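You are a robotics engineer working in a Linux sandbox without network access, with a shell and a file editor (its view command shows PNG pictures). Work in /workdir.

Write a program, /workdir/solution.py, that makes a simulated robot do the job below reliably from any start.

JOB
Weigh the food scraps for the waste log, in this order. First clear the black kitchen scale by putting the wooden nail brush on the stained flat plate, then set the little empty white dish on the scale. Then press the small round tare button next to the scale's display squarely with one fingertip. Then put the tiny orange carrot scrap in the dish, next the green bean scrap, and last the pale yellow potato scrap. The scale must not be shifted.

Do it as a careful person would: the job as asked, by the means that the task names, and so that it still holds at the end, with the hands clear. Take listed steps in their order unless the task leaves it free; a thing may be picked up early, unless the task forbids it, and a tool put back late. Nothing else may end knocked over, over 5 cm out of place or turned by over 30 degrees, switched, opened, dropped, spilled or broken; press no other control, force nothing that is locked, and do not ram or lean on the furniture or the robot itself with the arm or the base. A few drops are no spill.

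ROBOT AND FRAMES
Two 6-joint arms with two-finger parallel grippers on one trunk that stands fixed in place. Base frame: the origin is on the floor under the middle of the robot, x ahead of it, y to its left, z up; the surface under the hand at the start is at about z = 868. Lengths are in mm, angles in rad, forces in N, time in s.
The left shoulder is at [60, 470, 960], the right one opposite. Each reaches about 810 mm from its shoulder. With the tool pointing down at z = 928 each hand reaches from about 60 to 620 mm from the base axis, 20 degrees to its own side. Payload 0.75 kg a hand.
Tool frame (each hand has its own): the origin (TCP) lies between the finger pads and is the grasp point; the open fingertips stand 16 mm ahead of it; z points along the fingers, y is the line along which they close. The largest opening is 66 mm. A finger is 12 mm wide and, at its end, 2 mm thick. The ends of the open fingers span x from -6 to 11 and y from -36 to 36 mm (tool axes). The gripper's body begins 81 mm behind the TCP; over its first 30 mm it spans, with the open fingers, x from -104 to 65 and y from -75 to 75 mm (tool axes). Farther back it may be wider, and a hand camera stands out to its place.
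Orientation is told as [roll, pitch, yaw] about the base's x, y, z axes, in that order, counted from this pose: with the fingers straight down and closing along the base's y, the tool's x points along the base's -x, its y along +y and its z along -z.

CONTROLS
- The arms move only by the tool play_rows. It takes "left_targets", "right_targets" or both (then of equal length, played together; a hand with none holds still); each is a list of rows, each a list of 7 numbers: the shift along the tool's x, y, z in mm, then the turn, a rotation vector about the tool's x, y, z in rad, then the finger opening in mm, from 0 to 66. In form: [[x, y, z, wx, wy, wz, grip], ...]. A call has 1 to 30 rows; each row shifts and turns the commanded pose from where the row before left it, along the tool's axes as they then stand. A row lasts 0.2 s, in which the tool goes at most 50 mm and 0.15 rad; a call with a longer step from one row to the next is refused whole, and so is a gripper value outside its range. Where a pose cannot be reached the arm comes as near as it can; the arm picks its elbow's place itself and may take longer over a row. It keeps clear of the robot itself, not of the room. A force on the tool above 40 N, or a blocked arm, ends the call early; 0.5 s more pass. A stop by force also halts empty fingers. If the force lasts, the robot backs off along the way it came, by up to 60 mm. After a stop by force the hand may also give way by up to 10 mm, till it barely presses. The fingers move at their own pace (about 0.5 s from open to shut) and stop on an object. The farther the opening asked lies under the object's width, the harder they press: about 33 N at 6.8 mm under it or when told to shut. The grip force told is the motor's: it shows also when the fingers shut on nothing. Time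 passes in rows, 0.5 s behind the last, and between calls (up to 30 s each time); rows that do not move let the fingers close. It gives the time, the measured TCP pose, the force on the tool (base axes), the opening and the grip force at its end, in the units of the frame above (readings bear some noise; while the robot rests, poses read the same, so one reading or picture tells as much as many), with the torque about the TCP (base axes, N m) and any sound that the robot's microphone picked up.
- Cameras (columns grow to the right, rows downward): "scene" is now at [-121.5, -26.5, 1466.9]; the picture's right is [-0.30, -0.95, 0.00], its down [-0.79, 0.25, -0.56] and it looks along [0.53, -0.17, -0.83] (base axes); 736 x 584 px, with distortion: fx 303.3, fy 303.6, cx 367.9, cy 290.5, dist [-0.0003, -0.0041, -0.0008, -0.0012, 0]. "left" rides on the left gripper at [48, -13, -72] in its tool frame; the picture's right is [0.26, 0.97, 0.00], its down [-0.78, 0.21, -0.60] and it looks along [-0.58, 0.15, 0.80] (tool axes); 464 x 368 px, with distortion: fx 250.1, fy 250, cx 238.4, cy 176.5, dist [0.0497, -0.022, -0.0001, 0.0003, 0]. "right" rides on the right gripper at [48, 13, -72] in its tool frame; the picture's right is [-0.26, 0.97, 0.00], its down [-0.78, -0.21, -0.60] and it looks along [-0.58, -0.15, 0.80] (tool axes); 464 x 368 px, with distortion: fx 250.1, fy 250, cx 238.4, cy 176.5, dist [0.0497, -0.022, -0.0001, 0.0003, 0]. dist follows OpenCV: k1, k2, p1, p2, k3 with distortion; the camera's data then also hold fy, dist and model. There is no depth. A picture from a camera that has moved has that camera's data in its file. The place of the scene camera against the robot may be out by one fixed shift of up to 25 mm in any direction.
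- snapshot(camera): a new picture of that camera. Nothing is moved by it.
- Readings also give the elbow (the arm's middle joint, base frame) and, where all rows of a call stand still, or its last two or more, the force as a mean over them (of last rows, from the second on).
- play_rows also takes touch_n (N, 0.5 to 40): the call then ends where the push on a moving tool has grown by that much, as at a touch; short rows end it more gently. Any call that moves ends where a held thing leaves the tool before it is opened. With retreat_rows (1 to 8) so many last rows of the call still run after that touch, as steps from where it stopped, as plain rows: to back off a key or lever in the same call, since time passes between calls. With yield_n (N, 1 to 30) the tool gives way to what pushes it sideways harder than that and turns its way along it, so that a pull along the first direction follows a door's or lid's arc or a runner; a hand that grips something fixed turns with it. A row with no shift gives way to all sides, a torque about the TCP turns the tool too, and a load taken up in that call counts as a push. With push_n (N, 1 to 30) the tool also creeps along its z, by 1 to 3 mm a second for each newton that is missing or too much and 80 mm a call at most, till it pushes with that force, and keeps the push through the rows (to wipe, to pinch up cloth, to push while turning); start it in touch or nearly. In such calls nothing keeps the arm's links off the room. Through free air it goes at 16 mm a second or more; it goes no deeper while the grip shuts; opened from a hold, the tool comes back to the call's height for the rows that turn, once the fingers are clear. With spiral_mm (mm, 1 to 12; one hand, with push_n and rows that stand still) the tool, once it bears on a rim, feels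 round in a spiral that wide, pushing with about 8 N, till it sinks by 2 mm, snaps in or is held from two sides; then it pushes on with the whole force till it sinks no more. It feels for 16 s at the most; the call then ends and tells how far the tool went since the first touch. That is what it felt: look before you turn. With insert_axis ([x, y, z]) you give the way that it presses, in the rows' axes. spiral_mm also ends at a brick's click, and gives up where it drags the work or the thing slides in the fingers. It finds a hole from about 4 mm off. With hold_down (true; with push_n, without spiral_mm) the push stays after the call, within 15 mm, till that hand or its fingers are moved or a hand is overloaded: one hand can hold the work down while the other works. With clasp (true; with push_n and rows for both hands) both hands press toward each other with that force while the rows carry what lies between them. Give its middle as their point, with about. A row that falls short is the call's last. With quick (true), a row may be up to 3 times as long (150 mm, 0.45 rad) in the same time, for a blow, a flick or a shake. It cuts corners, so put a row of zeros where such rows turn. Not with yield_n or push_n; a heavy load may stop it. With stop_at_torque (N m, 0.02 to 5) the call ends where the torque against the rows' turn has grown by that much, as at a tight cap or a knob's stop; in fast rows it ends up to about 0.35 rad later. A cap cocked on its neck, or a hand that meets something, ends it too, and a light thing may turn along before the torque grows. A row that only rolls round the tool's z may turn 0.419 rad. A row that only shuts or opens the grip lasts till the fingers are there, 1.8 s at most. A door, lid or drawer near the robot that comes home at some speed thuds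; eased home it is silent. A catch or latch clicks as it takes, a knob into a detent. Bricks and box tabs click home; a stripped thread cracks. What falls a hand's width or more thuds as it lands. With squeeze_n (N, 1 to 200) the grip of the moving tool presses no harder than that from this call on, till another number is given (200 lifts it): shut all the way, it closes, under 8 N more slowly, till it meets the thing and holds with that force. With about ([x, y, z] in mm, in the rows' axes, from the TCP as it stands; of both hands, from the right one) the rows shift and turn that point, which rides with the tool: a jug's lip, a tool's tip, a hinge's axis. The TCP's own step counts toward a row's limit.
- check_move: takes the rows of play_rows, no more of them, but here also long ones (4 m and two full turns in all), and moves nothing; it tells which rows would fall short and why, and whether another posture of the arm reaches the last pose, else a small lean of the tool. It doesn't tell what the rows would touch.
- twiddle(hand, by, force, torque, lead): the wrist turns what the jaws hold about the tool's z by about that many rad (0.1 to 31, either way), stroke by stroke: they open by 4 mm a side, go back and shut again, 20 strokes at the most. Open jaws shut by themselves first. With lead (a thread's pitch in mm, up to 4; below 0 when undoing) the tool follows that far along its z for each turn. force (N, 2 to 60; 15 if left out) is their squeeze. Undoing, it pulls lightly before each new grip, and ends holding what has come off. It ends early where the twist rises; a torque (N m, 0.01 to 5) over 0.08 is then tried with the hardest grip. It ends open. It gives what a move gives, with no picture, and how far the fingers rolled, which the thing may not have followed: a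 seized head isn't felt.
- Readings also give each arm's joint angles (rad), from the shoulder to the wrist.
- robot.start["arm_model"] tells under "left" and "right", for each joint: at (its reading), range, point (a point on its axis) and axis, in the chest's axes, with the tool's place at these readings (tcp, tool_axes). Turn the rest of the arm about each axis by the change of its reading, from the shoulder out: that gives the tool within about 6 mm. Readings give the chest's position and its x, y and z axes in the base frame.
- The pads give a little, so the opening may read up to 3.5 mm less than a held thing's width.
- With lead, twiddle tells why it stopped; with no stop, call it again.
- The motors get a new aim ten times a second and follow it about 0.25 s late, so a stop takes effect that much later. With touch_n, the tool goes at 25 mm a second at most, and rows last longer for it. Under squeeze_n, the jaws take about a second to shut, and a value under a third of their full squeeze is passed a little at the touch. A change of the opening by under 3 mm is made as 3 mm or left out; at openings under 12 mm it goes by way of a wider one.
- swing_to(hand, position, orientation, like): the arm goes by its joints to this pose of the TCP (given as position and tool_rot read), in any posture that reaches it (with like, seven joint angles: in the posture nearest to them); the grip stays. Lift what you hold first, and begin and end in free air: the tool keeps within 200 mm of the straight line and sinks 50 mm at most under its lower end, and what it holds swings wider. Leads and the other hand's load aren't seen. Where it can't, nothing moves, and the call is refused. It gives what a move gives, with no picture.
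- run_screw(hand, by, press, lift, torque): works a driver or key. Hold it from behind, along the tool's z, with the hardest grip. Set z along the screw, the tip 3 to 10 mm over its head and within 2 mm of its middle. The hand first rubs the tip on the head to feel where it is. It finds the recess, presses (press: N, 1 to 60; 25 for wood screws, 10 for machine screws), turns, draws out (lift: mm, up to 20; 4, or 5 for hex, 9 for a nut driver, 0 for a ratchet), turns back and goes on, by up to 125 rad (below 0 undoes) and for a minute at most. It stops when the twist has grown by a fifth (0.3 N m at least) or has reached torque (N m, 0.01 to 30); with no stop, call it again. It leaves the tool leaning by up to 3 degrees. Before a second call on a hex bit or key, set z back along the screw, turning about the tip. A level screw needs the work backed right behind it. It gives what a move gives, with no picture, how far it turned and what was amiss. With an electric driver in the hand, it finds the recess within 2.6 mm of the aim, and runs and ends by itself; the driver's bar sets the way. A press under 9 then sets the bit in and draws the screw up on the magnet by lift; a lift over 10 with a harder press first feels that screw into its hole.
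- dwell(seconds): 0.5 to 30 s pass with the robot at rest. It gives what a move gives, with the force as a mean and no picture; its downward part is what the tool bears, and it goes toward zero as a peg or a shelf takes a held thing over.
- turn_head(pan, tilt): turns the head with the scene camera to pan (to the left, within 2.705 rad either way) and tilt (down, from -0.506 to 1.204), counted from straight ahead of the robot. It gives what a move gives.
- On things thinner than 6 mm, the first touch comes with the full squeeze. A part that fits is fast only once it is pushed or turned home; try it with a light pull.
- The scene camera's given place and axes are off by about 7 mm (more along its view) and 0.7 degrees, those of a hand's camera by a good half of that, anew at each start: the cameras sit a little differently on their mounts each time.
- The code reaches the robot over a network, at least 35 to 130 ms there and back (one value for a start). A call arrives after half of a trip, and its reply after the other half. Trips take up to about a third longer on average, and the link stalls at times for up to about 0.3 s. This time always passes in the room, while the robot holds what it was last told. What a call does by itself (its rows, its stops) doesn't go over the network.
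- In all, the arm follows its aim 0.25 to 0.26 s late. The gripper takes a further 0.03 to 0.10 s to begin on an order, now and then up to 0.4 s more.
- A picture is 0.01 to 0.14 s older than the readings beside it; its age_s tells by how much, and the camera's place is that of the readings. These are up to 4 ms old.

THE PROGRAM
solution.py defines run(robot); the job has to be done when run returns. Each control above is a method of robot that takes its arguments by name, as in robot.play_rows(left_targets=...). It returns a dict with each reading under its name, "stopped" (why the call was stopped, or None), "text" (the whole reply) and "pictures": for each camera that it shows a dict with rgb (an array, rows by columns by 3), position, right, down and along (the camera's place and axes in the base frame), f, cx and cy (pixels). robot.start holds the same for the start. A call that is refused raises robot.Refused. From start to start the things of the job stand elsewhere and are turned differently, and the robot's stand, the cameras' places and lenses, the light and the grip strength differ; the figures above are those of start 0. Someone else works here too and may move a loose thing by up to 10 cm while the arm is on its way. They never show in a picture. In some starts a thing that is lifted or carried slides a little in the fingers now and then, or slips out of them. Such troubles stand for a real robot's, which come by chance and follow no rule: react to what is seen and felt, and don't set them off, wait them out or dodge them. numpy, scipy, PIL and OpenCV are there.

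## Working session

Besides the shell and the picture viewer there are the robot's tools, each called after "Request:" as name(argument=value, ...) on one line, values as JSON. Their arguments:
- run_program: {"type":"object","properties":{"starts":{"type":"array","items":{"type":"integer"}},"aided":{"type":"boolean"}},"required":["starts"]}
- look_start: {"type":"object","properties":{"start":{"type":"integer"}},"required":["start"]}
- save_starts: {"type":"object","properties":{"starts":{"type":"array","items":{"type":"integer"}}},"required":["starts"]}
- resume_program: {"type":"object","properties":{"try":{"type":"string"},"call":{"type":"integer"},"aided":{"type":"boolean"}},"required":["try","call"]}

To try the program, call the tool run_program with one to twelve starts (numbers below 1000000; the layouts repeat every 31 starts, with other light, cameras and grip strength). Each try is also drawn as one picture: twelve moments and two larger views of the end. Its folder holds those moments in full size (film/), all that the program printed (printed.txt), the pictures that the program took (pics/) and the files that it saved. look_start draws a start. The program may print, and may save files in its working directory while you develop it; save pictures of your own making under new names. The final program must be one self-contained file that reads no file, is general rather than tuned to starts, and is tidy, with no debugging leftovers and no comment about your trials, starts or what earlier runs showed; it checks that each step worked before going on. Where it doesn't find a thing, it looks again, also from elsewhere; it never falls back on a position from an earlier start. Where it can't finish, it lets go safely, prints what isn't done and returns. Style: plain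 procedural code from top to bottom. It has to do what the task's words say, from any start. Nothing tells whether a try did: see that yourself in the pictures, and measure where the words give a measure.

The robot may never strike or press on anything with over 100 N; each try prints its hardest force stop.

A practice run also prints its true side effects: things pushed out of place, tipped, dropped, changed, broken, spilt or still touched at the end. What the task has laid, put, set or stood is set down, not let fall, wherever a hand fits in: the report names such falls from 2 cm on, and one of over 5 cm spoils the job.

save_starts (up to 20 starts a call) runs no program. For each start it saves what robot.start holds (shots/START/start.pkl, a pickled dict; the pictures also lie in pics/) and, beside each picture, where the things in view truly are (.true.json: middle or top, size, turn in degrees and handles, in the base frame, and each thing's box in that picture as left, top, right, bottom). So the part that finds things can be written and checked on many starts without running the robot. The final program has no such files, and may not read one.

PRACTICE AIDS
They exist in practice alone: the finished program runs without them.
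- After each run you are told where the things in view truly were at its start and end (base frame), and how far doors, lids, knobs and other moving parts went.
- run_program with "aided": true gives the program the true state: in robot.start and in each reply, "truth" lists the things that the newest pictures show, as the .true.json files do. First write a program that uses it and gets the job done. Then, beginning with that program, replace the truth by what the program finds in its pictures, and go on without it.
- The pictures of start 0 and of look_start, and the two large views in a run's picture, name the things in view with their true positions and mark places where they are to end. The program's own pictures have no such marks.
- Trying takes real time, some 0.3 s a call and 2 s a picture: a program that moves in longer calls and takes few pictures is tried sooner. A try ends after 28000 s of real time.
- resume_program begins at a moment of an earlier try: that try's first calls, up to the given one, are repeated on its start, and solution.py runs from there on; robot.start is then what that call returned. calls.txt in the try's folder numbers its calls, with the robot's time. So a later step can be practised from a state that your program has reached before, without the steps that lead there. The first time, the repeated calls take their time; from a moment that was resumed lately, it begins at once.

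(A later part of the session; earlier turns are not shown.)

```bash
cd /workdir && sed -n 330,760p solution.py
```

```text
def patch_border(patch):
    contours = cv2.findContours(patch.astype(np.uint8), cv2.RETR_EXTERNAL, cv2.CHAIN_APPROX_NONE)[0]
    return max(contours, key=len)[:, 0].astype(float)


def find_timer(view):
    """The place of the red timer that stands among the scraps, or None."""
    for patch in coloured_patches(view, (-20, 12), 0.5):
        border = on_plane(view, patch_border(patch), COUNTER_Z + TIMER_HEIGHT - 8)
        place, radius = cv2.minEnclosingCircle(border.astype(np.float32))
        if 24 < radius < 45 and (np.abs(place - WORK_MIDDLE) < WORK_SPAN).all():
            return np.array(place)
    return None


def brush_silhouette(view, place, yaw, foot):
    """The corners of the brush's wooden back as the view would show it."""
    top = foot + BRUSH_HEIGHT
    block = [at_height(place + spin(BRUSH.points * scale, yaw), z)
             for scale, z in (([0.95, 0.86], top), (1, top - 4), (1, top - BRUSH_WOOD))]
    corners = project(view, np.vstack(block))
    return corners[cv2.convexHull(corners.astype(np.float32), returnPoints=False)[:, 0]]


def find_brush(view, foot_at, middle, span):
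    """Fits the brush's wooden back to the wood-coloured patches; foot_at gives what it would lie on."""
    clear = SimpleNamespace(free=cv2.erode(view.free, np.ones((3, 3))))
    fits = []
    for patch in coloured_patches(view, (16, 50), 0.27):
        border = patch_border(patch)
        foot = foot_at(on_plane(view, border.mean(axis=0), SCALE_TOP + BRUSH_HEIGHT))
        level = foot + BRUSH_HEIGHT - BRUSH_WOOD / 2
        _, sides, angle = cv2.minAreaRect(on_plane(view, border, level).astype(np.float32))
        place = on_plane(view, border.mean(axis=0), level)
        border = border[in_sight(clear, border)]
        if (np.abs(place - middle) > span).any() or not 55 < max(sides) < 400 or len(border) < 30:
            continue
        pixel = np.linalg.norm(at_height(place, level) - view.position) / view.focal[0]

        def misses(v):
            hull = brush_silhouette(view, v[:2], v[2], foot + v[3])
            edges = np.roll(hull, -1, axis=0) - hull
            normals = np.c_[edges[:, 1], -edges[:, 0]] / (np.linalg.norm(edges, axis=1, keepdims=True) + 1e-9)
            return np.r_[(border @ normals.T - (hull * normals).sum(axis=1)).max(axis=1) * pixel, [v[3]] * 4]

        yaw = np.radians(angle) + (np.pi / 2 if sides[1] > sides[0] else 0)
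        best = least_squares(misses, [*place, yaw, 0], loss="soft_l1", x_scale=[1, 1, 0.03, 1], max_nfev=40).x
        hull = np.round(brush_silhouette(view, best[:2], best[2], foot + best[3])).astype(np.int32)
        body = cv2.fillConvexPoly(np.zeros(patch.shape, np.uint8), hull, 1) > 0
        overlap = (body & patch).sum() / ((body & (view.free > 0)) | patch).sum()
        if overlap > 0.62 and (body & patch).sum() > 0.45 * cv2.contourArea(hull):
            fits.append(SimpleNamespace(place=best[:2], yaw=best[2], foot=foot + best[3], overlap=overlap))
    return max(fits, key=lambda fit: fit.overlap, default=None)


def find_scraps(view, foot_behind, middle, span):
    """All small ovals in the scraps' hues within span of the middle, the most vivid first.

    foot_behind gives the height of what a thing seen at a pixel lies on.
    """
    rgb = true_colours(view)
    tint = (np.maximum(rgb[..., 0], rgb[..., 1]) - rgb[..., 2]) / (rgb.max(axis=2) + 25)
    vivid = rgb * np.maximum(tint, 0.01)[..., None] ** 2
    hues = cv2.cvtColor(cv2.GaussianBlur(vivid, (0, 0), 1.0), cv2.COLOR_RGB2HSV)[..., 0]
    nearest = np.argmin([np.abs(hues - np.mean(band)) for band in SCRAP_HUES.values()], axis=0)
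    _, labels, stats, centres = cv2.connectedComponentsWithStats((tint > 0.13).astype(np.uint8))
    scraps = []
    for label in np.nonzero(stats[1:, cv2.CC_STAT_AREA] >= 4)[0] + 1:
        foot = foot_behind(centres[label])
        place = on_plane(view, centres[label], foot + SCRAP_MIDDLE)
        pixel = np.linalg.norm(at_height(place, foot) - view.position) / view.focal[0]
        if (np.abs(place - middle) > span).any() or stats[label, 2:4].max() * pixel > 70:
            continue
        for index, (kind, (low, high)) in enumerate(SCRAP_HUES.items()):
            part = (labels == label) & (nearest == index)
            if part.sum() < max(4, 0.15 * stats[label, cv2.CC_STAT_AREA]):
                continue
            strength = np.percentile(tint[part], 85)
            pixels = np.argwhere(part & (tint > 0.55 * strength))[:, ::-1]
            if strength < 0.18 or len(pixels) < 4:
                continue
            spots = on_plane(view, pixels, foot + SCRAP_MIDDLE)
            lines = sight_lines(view, pixels)
            facing = lines / np.linalg.norm(lines, axis=1, keepdims=True) * pixel * view.focal[0]
            width, length = 4 * np.sqrt(np.abs(np.linalg.eigvalsh(np.cov(facing.T))[1:]))
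            slope = (place - view.position[:2]) / (view.position[2] - foot)
            axes = np.linalg.eigh(np.cov(spots.T) - np.outer(slope, slope) * (SCRAP_MIDDLE / 2) ** 2)[1]
            hue = cv2.cvtColor(vivid[part].mean(axis=0)[None, None], cv2.COLOR_RGB2HSV)[0, 0, 0]
            if low < hue < high and 7 < length < 27 and 3.5 < width < 17 and rgb[part].max(axis=1).mean() > 20:
                scraps.append(SimpleNamespace(kind=kind, place=spots.mean(axis=0), yaw=bearing(axes[:, 1]),
                                              foot=foot, strength=strength, steeply_seen=np.linalg.norm(slope) < 1.2))
    return sorted(scraps, key=lambda scrap: -scrap.strength)


# ---------------------------------------------------------------- the tare button and the display

def find_button(view, middle, yaw):
    """The place of the button near the middle, by the white T on its cap, or None."""
    step = 0.4
    x, y = np.moveaxis(plane_grid([0, 0], [7, 7], step), -1, 0)
    letter = ((np.abs(x - 3.9) < 1.1) & (np.abs(y) < 4.1)) | ((np.abs(x - 0.3) < 4.7) & (np.abs(y) < 1.2))
    letter = cv2.GaussianBlur(letter.astype(np.float32), (0, 0), 0.6 / step)
    grid = plane_grid(middle, [27, 22], step, yaw)
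    top = sample(view.gray, project(view, at_height(grid, BUTTON_TOP)))
    scores = cv2.matchTemplate(top, letter, cv2.TM_CCOEFF_NORMED)
    i, j = np.unravel_index(scores.argmax(), scores.shape)
    return grid[i + len(letter) // 2, j + len(letter) // 2] if scores.max() > 0.7 else None


def text_width(view, middle, yaw):
    """How wide the display's text is, or None if it cannot be read in this view."""
    display = find_outline(view, DISPLAY, SCALE_TOP, middle, 18, (yaw,), height_doubt=8.0, share=0.6)
    if display is None:
        return None
    step = 0.5
    pixels = project(display.view, at_height(plane_grid(display.place, [6, 27.5], step, display.yaw), SCALE_TOP))
    face = sample(view.gray, pixels)
    blank = cv2.morphologyEx(face, cv2.MORPH_CLOSE, np.ones((1, 15)), borderType=cv2.BORDER_REPLICATE)
    ink = np.percentile(1 - face / (blank + 1), 85, axis=0)
    if not in_sight(view, pixels).all() or ink.max() < 0.15:
        return None
    return step * np.ptp(np.nonzero(ink > 0.45 * ink.max())[0])


# ---------------------------------------------------------------- the arms

JOINTS = [0, 1, 3, 4, 5, 6]
# Friction leaves each joint this far behind its command, by the way that it last turned.
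# When the shoulder lifts, it lags the more the farther out the arm's weight hangs (rad per mm).
LAG_RISING = np.array([1.5, 8.5, 7.5, 2.5, 1.5, 2.0]) / 1000
LAG_FALLING = -np.array([2.5, 0.0, 7.0, 2.5, 4.5, 2.5]) / 1000
LAG_LIFTING = -np.array([0.0, 0.06, 0.0, 0.0, 0.0, 0.0]) / 1000
WRIST_BEHIND, WRIST_REACH = 200.0, 582.0
TRAVEL_Z = COUNTER_Z + 110


def tool_axes(yaw, slant=(0.0, 0.0)):
    """Fingers down, turned by yaw, then slanted so that they point along the level vector slant."""
    return turn([slant[1], -slant[0], 0]) @ turn(yaw * UP) @ DOWN


def yaw_and_slant(axes):
    level = axes[:2, 2]
    size = np.linalg.norm(level)
    slant = level * np.arctan2(size, -axes[2, 2]) / max(size, 1e-9)
    return bearing(turn([-slant[1], slant[0], 0]) @ -axes[:, 0]), slant


def read_pose(reply, hand):
    return (np.array(reply[hand + "_position"], float),
            Rotation.from_euler("xyz", reply[hand + "_tool_rot"]).as_matrix() @ DOWN)


def make_arm(robot, hand):
    """An arm's state. Its pose and aim are as the motors read; lean and shift lead to the map."""
    model = robot.start["arm_model"][hand]
    chest = np.array(robot.start["chest position"], float)
    position, axes = read_pose(robot.start, hand)
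    camera, camera_axes = camera_pose(robot.start["pictures"][hand])
    mount = (axes.T @ (camera - position), axes.T @ camera_axes)
    arm = SimpleNamespace(robot=robot, hand=hand, model=model, chest=chest, shoulder=chest + model["point"][1],
                          aim=(position, axes), opening=OPEN, told_mount=mount, mount=mount,
                          lean=np.zeros(3), shift=np.zeros(3), free_trailing=0.0)
    take_readings(arm, robot.start)
    return arm


def take_readings(arm, reply):
    arm.pose = read_pose(reply, arm.hand)
    arm.joints = np.array(reply[arm.hand + "_joint angles"], float)[JOINTS]
    arm.width = reply[arm.hand + "_grip_width"]
    arm.push = reply[arm.hand + "_contact_force"][2]


def outward(arm, place):
    """The direction from the arm's shoulder to a place on the map."""
    return bearing(np.asarray(place)[:2] - arm.shift[:2] - arm.shoulder[:2])


def lean_at(arm, position):
    """The tool's lean against its reading; it turns with the arm about the shoulder."""
    return turn(turn(outward(arm, position) * UP) @ arm.lean)


def to_map(arm, position, axes):
    return position + arm.shift, lean_at(arm, position + arm.shift) @ axes


def to_readings(arm, position, axes):
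    return position - arm.shift, lean_at(arm, position).T @ axes


def tool_pose(arm):
    return to_map(arm, *arm.pose)


def spare_reach(arm, position, axes):
    """How much farther the wrist could go from the shoulder at this pose; below 0 it is out of reach."""
    position, axes = to_readings(arm, position, axes)
    return WRIST_REACH - np.linalg.norm(position - WRIST_BEHIND * axes[:, 2] - arm.shoulder)


def within_reach(arm, position, axes):
    """The pose's position, drawn in toward the shoulder as far as the arm needs."""
    position = np.array(position, float)
    for _ in range(80):
        if spare_reach(arm, position, axes) >= 0:
            break
        position[:2] -= 5 * heading(outward(arm, position))
    return position


def pose_of_joints(arm, joints):
    """The tool's pose at these joint angles, and its Jacobian."""
    rotation, offset, hinges = np.eye(3), arm.chest, []
    for index, angle in zip(JOINTS, joints):
        axis, point = np.array(arm.model["axis"][index]), np.array(arm.model["point"][index])
        hinges.append((rotation @ axis, rotation @ point + offset))
        step = turn(axis / np.linalg.norm(axis) * (angle - arm.model["at"][index]))
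        rotation, offset = rotation @ step, offset + rotation @ (point - step @ point)
    position = rotation @ arm.model["tcp"] + offset
    jacobian = np.array([np.r_[np.cross(axis, position - point), axis] for axis, point in hinges]).T
    return position, rotation @ Rotation.from_matrix(np.transpose(arm.model["tool_axes"])).as_matrix(), jacobian


def joints_of_pose(arm, position, axes, joints):
    weights = np.array([1, 1, 1, 300, 300, 300])
    for _ in range(30):
        here, here_axes, jacobian = pose_of_joints(arm, joints)
        miss = weights * np.r_[position - here, turn_vector(axes @ here_axes.T)]
        if np.abs(miss).max() < 0.02:
            break
        jacobian = weights[:, None] * jacobian
        step = np.linalg.solve(jacobian.T @ jacobian + 25 * np.eye(6), jacobian.T @ miss)
        joints = joints + step / max(1, np.abs(step).max() / 0.3)
    return joints


def pose_between(arm, start, end, share):
    """Blends two poses by way of an arc about the shoulder, along which each joint turns one way."""
    ends = []
    for position, axes in (start, end):
        way, (yaw, slant) = bearing(position - arm.shoulder), yaw_and_slant(axes)
        ends.append(np.r_[way, distance(position, arm.shoulder), position[2], wrap(yaw - way), spin(slant, -way)])
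    way, radius, z, roll, *slant = ends[0] + share * (ends[1] - ends[0])
    return at_height(arm.shoulder[:2] + radius * heading(way), z), tool_axes(way + roll, spin(slant, way))


def commands_to(arm, goal, pace):
    """Commanded poses that ease the tool to the goal, each joint's lag allowed for all along the way."""
    marks = [pose_between(arm, arm.pose, goal, share) for share in np.linspace(0, 1, 5)]
    length = sum(np.linalg.norm(b[0] - a[0]) for a, b in zip(marks, marks[1:]))
    sweep = sum(np.linalg.norm(turn_vector(b[1] @ a[1].T)) for a, b in zip(marks, marks[1:]))
    count = int(1.6 * max(length / pace, sweep / 0.11)) + 2
    joints = resting = joints_of_pose(arm, *arm.pose, arm.joints)
    lag = felt = joints_of_pose(arm, *arm.aim, joints) - joints
    commands = []
    for share in (1 - np.cos(np.linspace(0, np.pi, count + 1)[1:])) / 2:
        position, axes = pose_between(arm, arm.pose, goal, share)
        joints = joints_of_pose(arm, position, axes, joints)
        rising, falling = LAG_RISING, LAG_FALLING + LAG_LIFTING * distance(position - 120 * axes[:, 2], arm.shoulder)
        if length + 200 * sweep < 90:
            known = np.clip(felt, 1.7 * falling - 0.004, 1.7 * rising + 0.004)
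            rising = np.where(known > 0.3 * rising, known, rising)
            falling = np.where(known < 0.7 * falling, known, falling)
        turning = np.abs(joints - resting) > 0.002
        lag = np.where(turning, np.where(joints > resting, rising, falling), np.clip(lag, falling, rising))
        resting = np.where(turning, joints, resting)
        (here, here_axes, _), (ahead, ahead_axes, _) = pose_of_joints(arm, joints), pose_of_joints(arm, joints + lag)
        commands.append((position + ahead - here, ahead_axes @ here_axes.T @ axes))
    return commands + commands[-1:]


def play(arm, poses, **options):
    """Plays rows through the commanded poses; tells whether the arm got to the last one."""
    steps, (last, last_axes) = [], arm.aim
    for position, axes in poses:
        shift, twist = position - last, turn_vector(last_axes.T @ axes)
        parts = int(max(np.linalg.norm(shift) / 49, np.linalg.norm(twist) / 0.147)) + 1
        for _ in range(parts):
            row = np.r_[last_axes.T @ shift / parts, twist / parts, arm.opening].tolist()
            last, last_axes = last + shift / parts, last_axes @ turn(twist / parts)
            steps.append((row, (last, last_axes)))
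    for first in range(0, len(steps), 30):
        rows, aims = zip(*steps[first:first + 30])
        reply = arm.robot.play_rows(**{arm.hand + "_targets": list(rows)}, **options)
        fell_short = "short by" in reply["text"]
        if reply["stopped"]:
            arm.aim = read_pose(reply, arm.hand)
        else:
            arm.aim = commands_to(arm, read_pose(reply, arm.hand), 40.0)[-1] if fell_short else aims[-1]
        take_readings(arm, reply)
        if reply["stopped"] or fell_short:
            return False
    return True


def move(arm, position, axes, pace=40.0):
    """Eases the tool to a pose on the map, at most pace mm a row; tells whether it got through."""
    goal = to_readings(arm, position, axes)
    for _ in range(3):
        if not play(arm, commands_to(arm, goal, pace)):
            return False
        if distance(arm.pose[0], goal[0]) < 5:
            break
    return True


def rise(arm, z, pace=25.0):
    """Lifts the TCP to at least this height; the soft arm may need a second go."""
    for _ in range(3):
        position, axes = tool_pose(arm)
        if position[2] > z - 4:
            break
        if not move(arm, within_reach(arm, at_height(position, z), axes), axes, pace):
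            return False
    return True


def travel(arm, position, axes):
    """Takes the empty hand up, across and down to a pose."""
    if distance(tool_pose(arm)[0], position) > 40:
        above = within_reach(arm, at_height(position, TRAVEL_Z), axes)
        if not rise(arm, TRAVEL_Z, 40.0) or (position[2] < TRAVEL_Z and not move(arm, above, axes)):
            return False
    return move(arm, position, axes)


def park(arm):
    """Takes the hand out of the scene camera's way, beside its shoulder."""
    home = arm.shoulder + [200, 0.1 * arm.shoulder[1], 160] + arm.shift
    for lift in (40, 80, 120):
        if np.linalg.norm(tool_pose(arm)[0] - home) < 30:
            return
        rise(arm, TRAVEL_Z + lift, 40.0)
        move(arm, home, tool_axes(0.0))


def set_jaws(arm, opening, squeeze=200.0):
    if opening != arm.opening:
        arm.opening = opening
        play(arm, [arm.aim] * 3, squeeze_n=squeeze)


def holds(arm):
    return arm.opening == 0 and arm.width > 0.7


def feel_down(arm, highest, lowest, step=1.5):
    """Sinks in small steps till the tool meets something, as expected between two heights of the TCP.

    Friction also stalls the arm for a moment, so above the highest only a clear push counts as a touch.
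    """
    heights, free_push, arm.free_trailing = [arm.pose[0][2]], np.inf, 0.0
    while tool_pose(arm)[0][2] > lowest:
        if not play(arm, [(arm.aim[0] - step * UP, arm.aim[1])]):
            return True
        heights.append(arm.pose[0][2])
        trailing = arm.pose[0][2] - arm.aim[0][2]
        if heights[-2] - heights[-1] > 0.8 * step:
            free_push, arm.free_trailing = arm.push, trailing
        slack = 6 if free_push < np.inf else 12
        stalled = trailing > slack and len(heights) > 3 and heights[-4] - heights[-1] < 0.6 * step
        pushing = trailing > 6 and arm.push > free_push + 8
        if trailing > 19 or pushing or (stalled and tool_pose(arm)[0][2] < highest):
            return True
    return False


def ease_off(arm):
    """Takes back the part of the command that presses on what the tool has met, but not so far that it lifts."""
    play(arm, [(at_height(arm.aim[0], arm.pose[0][2] - max(arm.free_trailing - 3, 1)), arm.aim[1])])


def carry(arm, position, axes, pace):
    """Lifts the load to a pose's height and takes it across; tells whether it got there, still held."""
    for higher in (0, 20):
        goal = within_reach(arm, position + higher * UP, axes)
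        arrived = rise(arm, goal[2], 12.0) and holds(arm) and move(arm, goal, axes, pace)
        if arrived or not holds(arm):
            return holds(arm)
    return False


def set_down(arm, rest_z, leeway):
    """Lowers the load till it bears on something, which is expected with the TCP at rest_z."""
    position, axes = tool_pose(arm)
    if position[2] > rest_z + 18:
        move(arm, at_height(position, rest_z + 14), axes, 8.0)
    if holds(arm) and feel_down(arm, rest_z + 9, rest_z - leeway):
        ease_off(arm)


def let_go(arm, opening, back):
    """Opens the jaws and draws the fingers straight back."""
    set_jaws(arm, opening)
    position, axes = tool_pose(arm)
    move(arm, position - back * axes[:, 2] + 8 * UP, axes, 15.0)


def hand_view(arm):
    """A new picture from the hand's camera, placed on the map."""
    picture = arm.robot.snapshot(camera=arm.hand)["pictures"][arm.hand]
    camera, camera_axes = camera_pose(picture)
    axes = camera_axes @ arm.told_mount[1].T
    position, axes = to_map(arm, camera - axes @ arm.told_mount[0], axes)
    view = make_view(picture, position + axes @ arm.mount[0], axes @ arm.mount[1], position)
    hide_fingers(view, arm.mount, arm.width)
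    return view


# ---------------------------------------------------------------- the map of the counter

def on_scale(job, offset):
    return job.scale.place + spin(offset, job.scale.yaw)


def beyond_scale(job, places):
    """How far outside the scale's outline places lie; below 0 they are over it."""
    local = spin(np.asarray(places)[..., :2] - job.scale.place, -job.scale.yaw)
    return (np.abs(local) - [SCALE_LENGTH / 2, SCALE_WIDTH / 2]).max(axis=-1)


def foot_at(job, place):
    """The height of what a thing at this place would rest on."""
    if beyond_scale(job, place) < 1:
        return SCALE_TOP
    if job.plate is not None and distance(place, job.plate.place) < PLATE_RADIUS:
        return COUNTER_Z + PLATE_FLOOR
```

```bash
cd /workdir && sed -n 760,1130p solution.py
```

```text
        return COUNTER_Z + PLATE_FLOOR
    return COUNTER_Z


def scene_view(job):
    picture = job.robot.snapshot(camera="scene")["pictures"]["scene"]
    view = corrected(make_view(picture, *camera_pose(picture)), np.zeros(3), job.scene_shift)
    return view


def map_scale(job):
    """Finds the scale, whose known size also corrects the scene camera's height."""
    for pan, tilt in ((0.0, 0.9), (0.3, 0.8), (-0.3, 0.8), (0.0, 1.1)):
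        job.robot.turn_head(pan=pan, tilt=tilt)
        job.scale = find_outline(scene_view(job), SCALE, COUNTER_Z, WORK_MIDDLE, WORK_SPAN,
                                 np.radians(np.arange(-60, 61, 3)), height_doubt=20.0)
        if job.scale is not None:
            job.scene_shift = job.scale.shift
            return
    raise Trouble("the scale was not found")


def refresh_map(job, view):
    """Follows the timer and the scale, and tells if the scale no longer stands where it did."""
    timer = find_timer(view)
    job.timer = job.timer if timer is None else timer
    scale = fit_outline(view, SCALE, COUNTER_Z, job.scale.place, job.scale.yaw, 0.003, 2.0, (3, 2, 2))
    scale = find_outline(view, SCALE, COUNTER_Z, job.scale.place, 120,
                         job.scale.yaw + np.radians(np.arange(-30, 31, 3)), share=scale.share + 0.1) or scale
    if scale.share > 0.55 and distance(scale.place, job.scale.place) > 6:
        print(f"The scale has shifted by {distance(scale.place, job.scale.place):.0f} mm.")
        job.scale = scale


def look_from(arm, place, height, back, yaw=None, slant=0.0):
    """Brings the hand's camera over the counter so that it sees the place ahead of the fingertips."""
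    yaw = 0.5 * outward(arm, place) if yaw is None else yaw
    axes = tool_axes(yaw, slant * heading(yaw))
    travel(arm, within_reach(arm, at_height(place[:2] - back * heading(yaw), COUNTER_Z + height), axes), axes)
    set_jaws(arm, OPEN)
    return hand_view(arm)


def calibrate_camera(job, arm):
    """Finds how the hand's camera sits on its mount, from the fingers against the bright counter."""
    side = np.sign(arm.shoulder[1])
    best = 0.0
    for ahead, aside, height in ((30, 230, 130), (90, 200, 110), (0, 290, 110), (120, 270, 150)):
        place = job.scale.place + [ahead, side * aside]
        travel(arm, within_reach(arm, at_height(place, COUNTER_Z + height), tool_axes(0.0)), tool_axes(0.0))
        picture = arm.robot.snapshot(camera=arm.hand)["pictures"][arm.hand]
        view, quality = fit_mount(make_view(picture, *arm.told_mount), arm.width)
        if quality > best:
            best, arm.mount = quality, (view.position, view.axes)
        if best > 0.85:
            break
    if best < 0.5:
        raise Trouble(f"the {arm.hand} camera does not show its fingers clearly")


def adopt(arm, fit):
    """Takes over the lean and shift that an outline's fit has shown for this arm."""
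    arm.lean = arm.lean + turn(-outward(arm, tool_pose(arm)[0]) * UP) @ fit.lean
    arm.shift = arm.shift + fit.shift


def fit_scale(job, view, lean_doubt, height_doubt):
    """The fit whose lean and shift bring the scale in a hand's view onto the map, or None."""
    if job.dish is not None:
        rim = at_height(job.dish.place + circle_outline(DISH_RADIUS + 8)[0], job.dish.foot + DISH_HEIGHT)
        cv2.fillConvexPoly(view.free, cv2.convexHull(np.round(project(view, rim)).astype(np.int32)), 0)
    fit = find_outline(view, SCALE, COUNTER_Z, job.scale.place, 70,
                       job.scale.yaw + np.radians(np.arange(-10, 11, 2)), lean_doubt, height_doubt)
    if fit is not None:
        twist, pivot = job.scale.yaw - fit.yaw, view.pivot[:2]
        fit.lean = turn_vector(turn(twist * UP) @ turn(fit.lean))
        fit.shift[:2] = job.scale.place - pivot - spin(fit.place - pivot, twist)
    return fit


def register(job, arm):
    """Ties the arm to the map by a look at the scale."""
    for height, back, turned in ((190, 75, 0.0), (160, 60, 0.5), (210, 100, -0.5), (170, 40, 1.0)):
        yaw = (0.5 + turned) * outward(arm, job.scale.place)
        fit = fit_scale(job, look_from(arm, job.scale.place, height, back, yaw), 0.06, 10.0)
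        if fit is not None and fit.share > 0.4:
            adopt(arm, fit)
            return
    raise Trouble(f"the {arm.hand} camera does not find the scale")


def search(job, find, what, near=None):
    """Looks for a thing with the scene camera, then with the hands' cameras.

    These look near a likely place, at a slant under the dish's rim, and all over the counter.
    """
    for arm in job.arms:
        park(arm)
    view = scene_view(job)
    refresh_map(job, view)
    found = find(view)
    sweep = [(np.array([ahead, job.scale.place[1] + aside]), 200, 50)
             for aside in (-230, 230, 0, -400, 400) for ahead in (400, 280, 520)]
    under_rim = [] if job.dish is None else [(job.dish.place - 140 * heading(yaw), 100, 0, yaw, 0.5)
                                             for yaw in (1.4, 0.6, 2.1, -1.4, -0.6, -2.1)]
    for place, *pose in ([] if near is None else [(near, 200, 50)]) + sweep[:1] + under_rim + sweep[1:]:
        if found is not None:
            break
        arm = nearest_arm(job, place)
        make_room(job, arm)
        found = find(look_from(arm, place, *pose))
    if found is None:
        raise Trouble(f"the {what} was not found")
    return found


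def nearest_arm(job, place):
    return min(job.arms, key=lambda arm: distance(arm.shoulder, place))


def make_room(job, arm):
    for other in job.arms:
        if other is not arm:
            park(other)


def spot_plate(job, view):
    return find_outline(view, PLATE, COUNTER_Z, WORK_MIDDLE, WORK_SPAN, lean_doubt=0.004)


def spot_dish(job, view):
    """The dish, on the scale or else on the counter."""
    dish = find_outline(view, DISH, SCALE_TOP, job.scale.place, 130, lean_doubt=0.004)
    if dish is not None and beyond_scale(job, dish.place) < 0:
        return dish
    return find_outline(view, DISH, COUNTER_Z, WORK_MIDDLE, WORK_SPAN, lean_doubt=0.004)


def spot_brush(job, view, middle=WORK_MIDDLE, span=WORK_SPAN):
    return find_brush(view, lambda place: foot_at(job, place), middle, span)


def spot_scraps(job, view, middle=WORK_MIDDLE, span=WORK_SPAN):
    """The scraps in a view, leaving out the plate with its stains."""
    def foot_behind(pixel):
        if distance(on_plane(view, pixel, job.dish.foot + DISH_HEIGHT), job.dish.place) < DISH_RADIUS - 3:
            return job.dish.foot + DISH_FLOOR
        return foot_at(job, on_plane(view, pixel, SCALE_TOP + SCRAP_MIDDLE))

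    return [scrap for scrap in find_scraps(view, foot_behind, middle, span)
            if distance(scrap.place, job.plate.place) > PLATE_RADIUS]


def spot_scrap(job, view, kind, middle=WORK_MIDDLE, span=WORK_SPAN):
    return next((scrap for scrap in spot_scraps(job, view, middle, span) if scrap.kind == kind), None)


# ---------------------------------------------------------------- room for the hand

def pinch_pose(place, z, yaw, slant):
    """The tool's pose that has this place between the very tips, their lowest point at z."""
    axes = tool_axes(yaw, slant * heading(yaw))
    position = at_height(place - (axes @ (TIP + [np.clip(15 * slant, -4.8, 6.3), 0, 0]))[:2], z)
    return position - (TIP_ENDS @ axes[2]).min() * UP, axes


def hand_points(opening):
    """Points on the fingers, the camera and the underside of the gripper's body, in tool axes."""
    points = []
    for back in np.arange(0, 81, 8.0):
        taper = min(back, 55)
        inner, outer = 0.1 * taper, 2.5 + 0.5 * taper
        front, rear = 9 + (0.2 * back if back < 36 else 19), -2 - 0.36 * taper
        for side in (-1, 1):
            points += [[x, side * (opening / 2 + y), TIP[2] - back]
                       for x in (rear, (rear + front) / 2, front) for y in (inner, (inner + outer) / 2, outer)]
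    points += [[x, y, -62] for x in (36, 65) for y in (-25, 0, 25)]
    points += [[x, y, -81] for x in (-40, 0, 40) for y in np.linspace(-75, 75, 7)]
    points += [[x, y, -90] for x in (-104, -70) for y in (-25, 0, 25)]
    return np.array(points)


def clearance(job, position, axes, points, posts=(), scale=True):
    """The gap between points of the hand at a pose and the scale, the timer and posts (place, radius, top)."""
    points = position + points @ axes.T
    posts = list(posts) + ([] if job.timer is None else [(job.timer, TIMER_RADIUS, COUNTER_Z + TIMER_HEIGHT)])
    beside = [(distance(points, place) - radius, top) for place, radius, top in posts]
    if scale:
        beside.append((beyond_scale(job, points), SCALE_TOP))
    return min((np.maximum(gap, points[:, 2] - top).min() for gap, top in beside), default=100.0)


def plate_post(job):
    return job.plate.place, PLATE_RADIUS, COUNTER_Z + PLATE_HEIGHT


# ---------------------------------------------------------------- the brush goes on the plate

def brush_grip(brush, yaw, slant, off_middle):
    """The tool's pose on the brush's back, slanted along its length so as to reach the far plate."""
    place = brush.place - off_middle * heading(yaw)
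    return at_height(place, brush.foot + BRUSH_HEIGHT - 3), tool_axes(yaw, slant * heading(yaw))


def brush_on_plate(arm, plate, short):
    yaw = outward(arm, plate.place)
    return SimpleNamespace(place=plate.place - short * heading(yaw), yaw=yaw, foot=COUNTER_Z + PLATE_FLOOR)


def plan_brush(job, brush):
    """The arm and the least slant with which both the brush and the plate are in reach."""
    for slant, off_middle, short in ([(angle, 4, 0) for angle in np.radians([15, 20, 25, 30, 35])]
                                     + [(np.radians(40), 8 + 2 * k, 3 * k) for k in range(6)]
                                     + [(np.radians(44), 20, 15 + 5 * k) for k in range(5)]):
        plans = []
        for arm in job.arms:
            way = outward(arm, brush.place)
            yaw = way + wrap(brush.yaw - way, np.pi)
            goal = brush_on_plate(arm, job.plate, short)
            poses = brush_grip(brush, yaw, slant, off_middle), brush_grip(goal, goal.yaw, slant, off_middle)
            spare = min(spare_reach(arm, position + 30 * UP, axes) for position, axes in poses)
            plans.append(SimpleNamespace(arm=arm, yaw=yaw, slant=slant, off_middle=off_middle, spare=spare))
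        plan = max(plans, key=lambda plan: plan.spare)
        if plan.spare > 0:
            return plan
    raise Trouble("the brush or the plate is out of reach")


def take_brush(job, plan, brush):
    """Closes in on the brush by sight and grips its back; tells whether it is held."""
    arm = plan.arm
    set_jaws(arm, OPEN)
    position, axes = brush_grip(brush, plan.yaw, plan.slant, plan.off_middle)
    if not travel(arm, position - 85 * axes[:, 2], axes):
        return False
    for back, span in ((45, 55), (0, 25)):
        seen = spot_brush(job, hand_view(arm), brush.place, 60)
        if seen is None or distance(seen.place, brush.place) > span or abs(wrap(seen.yaw - plan.yaw, np.pi)) > 0.35:
            return False
        brush = seen
        position, axes = brush_grip(brush, plan.yaw + wrap(brush.yaw - plan.yaw, np.pi), plan.slant, plan.off_middle)
        if not move(arm, position - back * axes[:, 2], axes, 15.0):
            return False
    set_jaws(arm, 0.0, 25.0)
    plan.grip_height = tool_pose(arm)[0][2] - brush.foot
    return BRUSH_WIDTH - 8 < arm.width < BRUSH_WIDTH + 6


def put_brush(job, plan):
    """Carries the brush over the plate, following the plate if it has been moved, and sets it down."""
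    arm = plan.arm
    for _ in range(3):
        goal = brush_on_plate(arm, job.plate, 0)
        position, axes = brush_grip(goal, goal.yaw, plan.slant, plan.off_middle)
        if not carry(arm, at_height(position, SCALE_TOP + 26 + plan.grip_height), axes, 20.0):
            break
        plate = spot_plate(job, scene_view(job))
        if plate is None or distance(plate.place, job.plate.place) < 15:
            break
        job.plate = plate
    if holds(arm):
        set_down(arm, foot_at(job, tool_pose(arm)[0][:2]) + plan.grip_height, 25)


def clear_scale(job):
    for _ in range(8):
        job.plate = search(job, lambda view: spot_plate(job, view), "plate")
        brush = search(job, lambda view: spot_brush(job, view), "brush")
        if distance(brush.place, job.plate.place) < 55:
            return
        plan = plan_brush(job, brush)
        make_room(job, plan.arm)
        if take_brush(job, plan, brush):
            put_brush(job, plan)
        let_go(plan.arm, OPEN, 60.0)
    raise Trouble("the brush does not stay on the plate")


# ---------------------------------------------------------------- the dish goes on the scale

DISH_WALL_SLANT = np.radians(27)
DISH_JAWS = 34.0
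CENTRED, ON_PAN = 20.0, 66.0


def dish_grip(place, foot, way, hand_side):
    """The tool's pose astride the dish's wall, pointing down the wall and along the direction way."""
    axes = tool_axes(way + hand_side * np.pi / 2, DISH_WALL_SLANT * heading(way))
    rim = at_height(place - (DISH_RADIUS - 1.5) * heading(way), foot + DISH_HEIGHT)
    return rim - axes @ [TIP[0], 0, 2], axes


def plan_dish(job, dish):
    """The arm, and the side of the rim, with the most reach and room to spare."""
    pan = on_scale(job, PAN_PLACE)
    plans = []
    for arm in job.arms:
        side = np.sign(arm.shoulder[1])
        position, axes = dish_grip(pan, SCALE_TOP, outward(arm, pan), side)
        spare = spare_reach(arm, position + 20 * UP, axes)
        for swing in np.radians([0, 20, -20, 40, -40, 60, -60]):
            way = outward(arm, dish.place) + swing
            position, axes = dish_grip(dish.place, dish.foot, way, side)
            room = clearance(job, position, axes, hand_points(DISH_JAWS), [plate_post(job)])
            reach = min(spare, spare_reach(arm, position + 45 * UP, axes))
            plans.append(SimpleNamespace(arm=arm, way=way, side=side, reach=reach,
                                         merit=min(reach, 30) + 3 * min(room, 12) - 5 * abs(swing) + 0.02 * reach))
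    plan = max(plans, key=lambda plan: plan.merit)
    if plan.reach < -20:
        raise Trouble("the dish or the scale is out of reach")
    return plan


def take_dish(job, plan, dish):
    """Closes in on the dish by sight and grips its wall; tells whether it is held."""
    arm = plan.arm
    set_jaws(arm, DISH_JAWS)
    position, axes = dish_grip(dish.place, dish.foot, plan.way, plan.side)
    if not travel(arm, position - 110 * axes[:, 2] + 25 * axes[:, 0], axes):
        return False
    seen = find_outline(hand_view(arm), DISH, dish.foot, dish.place, 50, lean_doubt=0.03, height_doubt=6.0)
    if seen is None or distance(seen.place, dish.place) > 48:
        return False
    dish = seen
    adopt(arm, dish)
    position, axes = dish_grip(dish.place, dish.foot, plan.way, plan.side)
    if not move(arm, position - 40 * axes[:, 2], axes, 12.0):
        return False
    seen = find_outline(hand_view(arm), DISH, dish.foot, dish.place, 50, lean_doubt=0.008, share=0.17)
    if seen is None or distance(seen.place, dish.place) > 11:
        return False
    if not move(arm, position - 5 * axes[:, 2], axes, 12.0) or feel_down(arm, position[2], position[2] + 1):
        return False
    set_jaws(arm, 0.0)
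    plan.hold = (tool_pose(arm)[0] - at_height(dish.place, dish.foot), axes)
    return holds(arm) and arm.width < 14


def put_dish(job, plan):
    arm, (offset, axes) = plan.arm, plan.hold
    pan = on_scale(job, PAN_PLACE)
    swing = turn(wrap(outward(arm, pan) - plan.way) * UP)
    carry(arm, at_height(pan, SCALE_TOP + 32) + swing @ offset, swing @ axes, 18.0)
    if holds(arm):
        over_scale = distance(tool_pose(arm)[0] - swing @ offset, pan) < SCALE_LENGTH / 2
        set_down(arm, (SCALE_TOP if over_scale else COUNTER_Z) + offset[2], 3)


def set_dish(job):
    """Sees to it that the dish stands on the scale's pan; tells whether it had to act."""
    for attempt in range(8):
        job.dish = search(job, lambda view: spot_dish(job, view), "dish", job.dish and job.dish.place)
        if distance(job.dish.place, on_scale(job, PAN_PLACE)) < ON_PAN:
            return attempt > 0
        plan = plan_dish(job, job.dish)
        make_room(job, plan.arm)
        if take_dish(job, plan, job.dish):
            put_dish(job, plan)
        let_go(plan.arm, 22.0, 50.0)
    raise Trouble("the dish does not stay on the scale")


def slide_dish(job, way, shift):
    """Pushes the dish over the scale with the two open fingertips."""
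    plans = []
    for arm in job.arms:
        yaw = outward(arm, job.dish.place) + wrap(way - outward(arm, job.dish.place), np.pi)
        for slant in np.radians([20, 32]):
            places = (job.dish.place + (along + 2 - DISH_RADIUS) * heading(way) for along in (-18, shift))
            start, end = (pinch_pose(place, SCALE_TOP + 15, yaw, slant) for place in places)
            reach = min(spare_reach(arm, *start), spare_reach(arm, *end))
```

```bash
cd /workdir && sed -n 1130,1481p solution.py
```

```text
            reach = min(spare_reach(arm, *start), spare_reach(arm, *end))
            merit = min(reach, 30) + 0.01 * reach - 20 * slant
            plans.append(SimpleNamespace(arm=arm, start=start, end=end, merit=merit))
    plan = max(plans, key=lambda plan: plan.merit)
    arm, (position, axes) = plan.arm, plan.start
    make_room(job, arm)
    felt_height = arm.shift[2]
    register(job, arm)
    arm.shift[2] = felt_height
    if travel(arm, position + 35 * UP, axes) and move(arm, position, axes, 10.0):
        move(arm, *plan.end, 5.0)
    move(arm, position + 8 * UP, axes, 10.0)


def centre_dish(job):
    """Sets the dish on the pan, and slides it to the middle if it stands away from there."""
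    for _ in range(5):
        set_dish(job)
        back = on_scale(job, PAN_PLACE) - job.dish.place
        if np.linalg.norm(back) < CENTRED:
            return
        slide_dish(job, bearing(back), np.linalg.norm(back) - 5)
    raise Trouble("the dish does not stay in the middle of the scale")


# ---------------------------------------------------------------- the tare button

def fingertip_pose(place, yaw, height):
    """The upright tool's pose that has its left fingertip, the jaws open, so far over the button."""
    axes = tool_axes(yaw)
    return at_height(place, BUTTON_TOP + height) - axes @ (TIP + [0, OPEN / 2 + 1, 0]), axes


def reads_zero(job, arm):
    """Whether the display shows a single digit, as against the dish's three; None if it is not legible."""
    middle = on_scale(job, DISPLAY_PLACE)
    for height, back, turned in ((85, 5, 0.0), (110, 25, 0.5), (110, -15, -0.5), (130, 0, 1.0)):
        width = text_width(look_from(arm, middle, height, back, job.scale.yaw + turned), middle, job.scale.yaw)
        if width is not None:
            return width < 0.58 * DISPLAY_SIZE[1]
    return None


def press_button(job, arm, yaw, firmness):
    """Steers one fingertip over the button by sight, then presses it straight down."""
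    place = on_scale(job, BUTTON_PLACE)
    if not travel(arm, *fingertip_pose(place, yaw, 65)):
        return False
    for height in (30, 11):
        place = find_button(hand_view(arm), place, job.scale.yaw)
        if place is None or not move(arm, *fingertip_pose(place, yaw, height), 12.0):
            return False
    touch = fingertip_pose(place, yaw, 0)[0]
    met = distance(tool_pose(arm)[0], touch) < 4 and feel_down(arm, touch[2] + 6, touch[2] - 14)
    if met:
        play(arm, [(arm.aim[0] - firmness * UP, arm.aim[1])] * 2)
    move(arm, *fingertip_pose(place, yaw, 45), 10.0)
    return met


def tare(job):
    """Presses the button till the display shows zero with the dish found still in its place."""
    firmness = 2.0
    for turned in (0.0, 0.0, -0.4, 0.3, -0.8, 0.0, -0.4):
        arm = nearest_arm(job, on_scale(job, BUTTON_PLACE))
        make_room(job, arm)
        set_jaws(arm, OPEN)
        pressed = press_button(job, arm, job.scale.yaw + turned, firmness)
        zero = pressed and reads_zero(job, arm)
        if set_dish(job):
            centre_dish(job)
            continue
        if zero:
            return
        firmness += 2.5 if pressed else 0.0
        register(job, arm)
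    raise Trouble("the display does not show zero")


# ---------------------------------------------------------------- the scraps go in the dish

SCRAP_JAWS, RELEASE_JAWS, SCRAP_SQUEEZE = 28.0, 22.0, 4.0
SPOT_BEARINGS = {"carrot": np.pi / 3, "bean": -np.pi / 3, "potato": np.pi}


def plan_pinch(job, arm, scrap, others, failed):
    """The best way for this arm to pinch the scrap: upright, in reach, in sight, clear, and unlike the failed ways.

    An oval shoots out of jaws that meet it askew, so they close squarely on its sides, or else on its ends.
    """
    posts = [plate_post(job), (job.dish.place, DISH_RADIUS, job.dish.foot + DISH_HEIGHT),
             *((other.place, SCRAP_RADIUS, other.foot + 3 * SCRAP_MIDDLE) for other in others)]
    sight_line = np.linspace(TIP + [12, 0, -8], arm.mount[0] + [8, 0, 0], 10)
    points = np.vstack([hand_points(SCRAP_JAWS), sight_line])
    way, margin = outward(arm, scrap.place), 4 + len(failed) // 2 % 3
    plans = []
    for quarter in range(4):
        for askew in np.radians([0, 8, -8, 18, -18, 30, -30, 45]):
            roll = wrap(scrap.yaw + quarter * np.pi / 2 + askew - way)
            for slant in np.radians([0, 10, 20, 28, 35, 42, -10, -20, -28, -35] if abs(roll) < 2.1 else []):
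                position, axes = pinch_pose(scrap.place, scrap.foot, way + roll, slant)
                reach = spare_reach(arm, position + 45 * UP, axes)
                room = clearance(job, position, axes, points, posts, scale=scrap.foot < SCALE_TOP)
                repeats = sum(abs(wrap(way + roll - old.yaw)) < 0.45 and abs(slant - old.slant) < 0.2 for old in failed)
                merit = (min(reach, 0) * 5 + min(reach, 40) * 0.1 + min(room, margin) * 8 + min(room, 12) - 5 * repeats
                         - 55 * abs(askew) - 6 * (quarter % 2) - 25 * abs(slant) - 30 * slant ** 2 - 1.5 * abs(roll))
                plans.append(SimpleNamespace(yaw=way + roll, slant=slant, reach=reach, room=room, merit=merit))
    return max(plans, key=lambda plan: plan.merit)


def plan_release(job, arm, kind):
    """The scrap's own spot in the dish, counted from the dish's middle, and the tool's best slant there."""
    wall = [(job.dish.place + (DISH_RADIUS - 8) * heading(angle), 8.0, job.dish.foot + DISH_HEIGHT)
            for angle in np.linspace(0, 2 * np.pi, 28, endpoint=False)]
    spot = 16 * heading(outward(nearest_arm(job, job.dish.place), job.dish.place) + SPOT_BEARINGS[kind])
    yaw = outward(arm, job.dish.place)
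    plans = []
    for slant in np.radians([0, 10, 20, 28, 35, 40, 45]):
        position, axes = pinch_pose(job.dish.place + spot, job.dish.foot + DISH_FLOOR, yaw, slant)
        reach = spare_reach(arm, position + 35 * UP, axes)
        room = clearance(job, position, axes, hand_points(RELEASE_JAWS), wall, scale=False)
        merit = min(reach, 0) * 5 + min(reach, 40) * 0.1 + min(room, 4) * 6 + min(room, 12) - 20 * slant
        plans.append(SimpleNamespace(spot=spot, yaw=yaw, slant=slant, reach=reach, room=room, merit=merit))
    return max(plans, key=lambda plan: plan.merit)


def in_dish(job, scrap):
    """Whether the scrap lies in the dish; from the side, one under the rim would look the same."""
    inside = DISH_RADIUS - (10 if scrap.foot > SCALE_TOP else 25)
    return scrap.steeply_seen and distance(scrap.place, job.dish.place) < inside


def plan_scrap(job, scrap, arms, others, failed):
    plans = [SimpleNamespace(arm=arm, kind=scrap.kind, pinch=plan_pinch(job, arm, scrap, others, failed),
                             release=plan_release(job, arm, scrap.kind), drift=np.zeros(2)) for arm in arms]
    plan = max(plans, key=lambda plan: plan.pinch.merit + plan.release.merit)
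    if min(plan.pinch.reach, plan.release.reach) < -25:
        raise Trouble(f"the {scrap.kind} scrap is out of reach")
    return plan


def tips_height(arm):
    position, axes = tool_pose(arm)
    return position[2] + (TIP_ENDS @ axes[2]).min()


def straddle_scrap(job, plan, scrap):
    """Closes in on the scrap by sight and feels for the top it lies on; returns the scrap as then seen.

    How far the soft arm drifts aside on the way down is kept in the plan, so a next try aims off by it.
    """
    arm, yaw, slant = plan.arm, plan.pinch.yaw, plan.pinch.slant
    position, axes = pinch_pose(scrap.place, scrap.foot, yaw, slant)
    if not travel(arm, position + 13 * UP - 62 * axes[:, 2], axes):
        return None
    for back in (20, 0):
        view = hand_view(arm)
        seen = spot_scrap(job, view, plan.kind, scrap.place, 32)
        if seen is None or (back and abs(wrap(seen.yaw - scrap.yaw, np.pi)) > 0.5):
            return None
        position, axes = pinch_pose(seen.place - plan.drift, seen.foot, yaw, slant)
        if not move(arm, position + 13 * UP - back * axes[:, 2], axes, 12.0):
            return None
    if not feel_down(arm, position[2] + 8, position[2] - 14):
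        return None
    height_fix = (seen.foot - tips_height(arm)) * UP
    ease_off(arm)
    if height_fix[2] < -11:
        return None
    arm.shift = arm.shift + height_fix
    plan.drift = np.clip((tool_pose(arm)[0] - position)[:2], -4, 4)
    return spot_scrap(job, corrected(view, np.zeros(3), height_fix), plan.kind, seen.place, 32)


def take_scrap(job, plan, scrap):
    """Pinches the scrap gently once it lies between the fingertips; tells whether it is held.

    A slanted view is only as true as the height is known, so in a tight place the tips first land short.
    """
    arm, yaw, slant = plan.arm, plan.pinch.yaw, plan.pinch.slant
    if plan.pinch.room < 12 and slant > 0.3:
        plan.drift = 30 * slant * heading(yaw)
    set_jaws(arm, SCRAP_JAWS)
    for leeway in (2.2, 2.2, 2.4, 2.8, 3.2):
        scrap = straddle_scrap(job, plan, scrap)
        close_up = scrap and spot_scrap(job, hand_view(arm), plan.kind, scrap.place, 25)
        if close_up is None:
            return False
        along, across = (spin((pinch_pose(seen.place, seen.foot, yaw, slant)[0] - tool_pose(arm)[0])[:2], -yaw)
                         for seen in (scrap, close_up))
        if abs(along[0]) < leeway and abs(across[1]) < 1.6 * leeway:
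            set_jaws(arm, 0.0, SCRAP_SQUEEZE)
            return 4 < arm.width < 20
        rise(arm, tool_pose(arm)[0][2] + 16, 12.0)
    return False


def way_to_dish(job, plan):
    """Poses that take the scrap low over the dish's rim, after a higher stretch if the timer is in the way."""
    arm, release = plan.arm, plan.release
    z = job.dish.foot + DISH_HEIGHT + 15
    position, axes = tool_pose(arm)
    start = position + (z - tips_height(arm)) * UP, axes
    end = pinch_pose(job.dish.place + release.spot, z, release.yaw, release.slant)
    path = [pose_between(arm, start, end, share) for share in np.linspace(0, 1, 21)]
    tight = [k for k, pose in enumerate(path[:-1]) if clearance(job, *pose, hand_points(SCRAP_JAWS)) < 15]
    if not tight:
        return [end]
    position, axes = path[tight[-1] + 1]
    return [(position + 14 * UP, axes), (position, axes), end]


def dish_below(job, arm):
    """The dish as seen from close over it, where a small error in height changes its size a lot."""
    view = hand_view(arm)
    fits = [find_outline(view, DISH, job.dish.foot + higher, job.dish.place, 30, lean_doubt=0.012,
                         height_doubt=6.0, share=0.15) for higher in (-10, -5, 0, 5)]
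    return max(filter(None, fits), key=lambda fit: fit.share * fit.quality, default=None)


def put_scrap(job, plan):
    """Carries the scrap over the dish, checks by sight where the dish is, and sets the scrap down in it."""
    arm, release = plan.arm, plan.release
    taken_at, taken_axes = tool_pose(arm)
    if all(carry(arm, *pose, 25.0) for pose in way_to_dish(job, plan)):
        dish = dish_below(job, arm) or spot_dish(job, scene_view(job))
        if dish is not None and distance(dish.place, job.dish.place) < 25:
            position, axes = pinch_pose(dish.place + release.spot, job.dish.foot + DISH_FLOOR,
                                        release.yaw, release.slant)
            if move(arm, position + 12 * UP, axes, 8.0):
                set_down(arm, position[2], 10)
                return
    if holds(arm) and carry(arm, taken_at + (TIMER_HEIGHT + 14) * UP, taken_axes, 25.0):
        set_down(arm, taken_at[2], 10)


def uncover(job, scrap):
    """Slides the dish off a scrap that has fallen under its rim, if so; tells whether it did."""
    way = bearing(job.dish.place - scrap.place)
    off_middle = (job.dish.place - on_scale(job, PAN_PLACE)) @ heading(way)
    shift = min(DISH_RADIUS + 26 - distance(job.dish.place, scrap.place), ON_PAN - 14 - off_middle)
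    if shift < 8:
        return False
    slide_dish(job, way, shift)
    return True


def scraps_around(job, arm, place):
    """The scraps near a place as the hand's camera shows them; close by the scale, it is sighted with them."""
    if beyond_scale(job, place) > 30:
        return spot_scraps(job, look_from(arm, place, 125, 0), place, 120)
    yaw = outward(arm, place) + np.clip(wrap(bearing(job.dish.place - place) - outward(arm, place)), -1.6, 1.6)
    view = look_from(arm, place, 160, 0, yaw)
    fit = fit_scale(job, view, 0.015, 2.0)
    if fit is not None:
        pixel = project(view, at_height(place, SCALE_TOP))
        view = corrected(view, fit.lean, fit.shift)
        arm.shift = arm.shift + at_height(on_plane(view, pixel, SCALE_TOP) - place, 0)
    return spot_scraps(job, view, place, 120)


def seen_in_dish(job, arm):
    """The kinds of scrap that the hand's camera shows in the dish."""
    view = look_from(arm, job.dish.place, 150, 28)
    scraps = [scrap for scrap in spot_scraps(job, view, job.dish.place, DISH_RADIUS) if in_dish(job, scrap)]
    return {scrap.kind for scrap in scraps}


def weigh_scrap(job, kind):
    scrap, failed = None, []
    for _ in range(12):
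        set_dish(job)
        scrap = search(job, lambda view: spot_scrap(job, view, kind), kind + " scrap", scrap and scrap.place)
        if in_dish(job, scrap):
            break
        if uncover(job, scrap):
            continue
        arm = plan_scrap(job, scrap, job.arms, [], failed).arm
        make_room(job, arm)
        nearby = scraps_around(job, arm, scrap.place)
        scrap = next((seen for seen in nearby if seen.kind == kind), scrap)
        plan = plan_scrap(job, scrap, [arm], [seen for seen in nearby if seen is not scrap], failed)
        taken = take_scrap(job, plan, scrap)
        if taken:
            put_scrap(job, plan)
        failed = [] if taken else failed + [plan.pinch]
        set_jaws(arm, RELEASE_JAWS if taken else SCRAP_JAWS)
        rise(arm, TRAVEL_Z, 12.0)
        if taken and kind in seen_in_dish(job, arm):
            break
    else:
        raise Trouble(f"the {kind} scrap does not get into the dish")
    centre_dish(job)


# ---------------------------------------------------------------- the whole job

def get_ready(job):
    for arm in job.arms:
        park(arm)
    map_scale(job)
    for arm in job.arms:
        calibrate_camera(job, arm)
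        register(job, arm)
        park(arm)


def check_all(job):
    """Goes over the result once more and mends what no longer holds."""
    clear_scale(job)
    arm = nearest_arm(job, job.dish.place)
    make_room(job, arm)
    inside = seen_in_dish(job, arm)
    for kind in SCRAP_HUES:
        if kind not in inside:
            weigh_scrap(job, kind)


def withdraw(arm):
    """Sets down whatever the hand still holds, and takes it clear."""
    try:
        if holds(arm):
            if feel_down(arm, SCALE_TOP + 60, COUNTER_Z, 2.5):
                ease_off(arm)
            let_go(arm, min(arm.width + 16, OPEN), 50.0)
        park(arm)
    except arm.robot.Refused as refusal:
        print(f"The {arm.hand} arm could not be withdrawn: {refusal}")


def run(robot):
    job = SimpleNamespace(robot=robot, arms=[make_arm(robot, hand) for hand in ("left", "right")],
                          scene_shift=np.zeros(3), scale=None, plate=None, dish=None, timer=None)
    undone = ["brush on the plate", "dish on the scale", "tare",
              *(kind + " scrap in the dish" for kind in SCRAP_HUES), "last check"]
    try:
        get_ready(job)
        clear_scale(job)
        undone.pop(0)
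        centre_dish(job)
        undone.pop(0)
        tare(job)
        undone.pop(0)
        for kind in SCRAP_HUES:
            weigh_scrap(job, kind)
            undone.pop(0)
        check_all(job)
        print("Done: the brush is on the plate, the scale is tared and the three scraps are in the dish.")
    except (Trouble, robot.Refused) as problem:
        print(f"Stopped: {problem}. Not done: {', '.join(undone)}.")
    for arm in job.arms:
        withdraw(arm)
```

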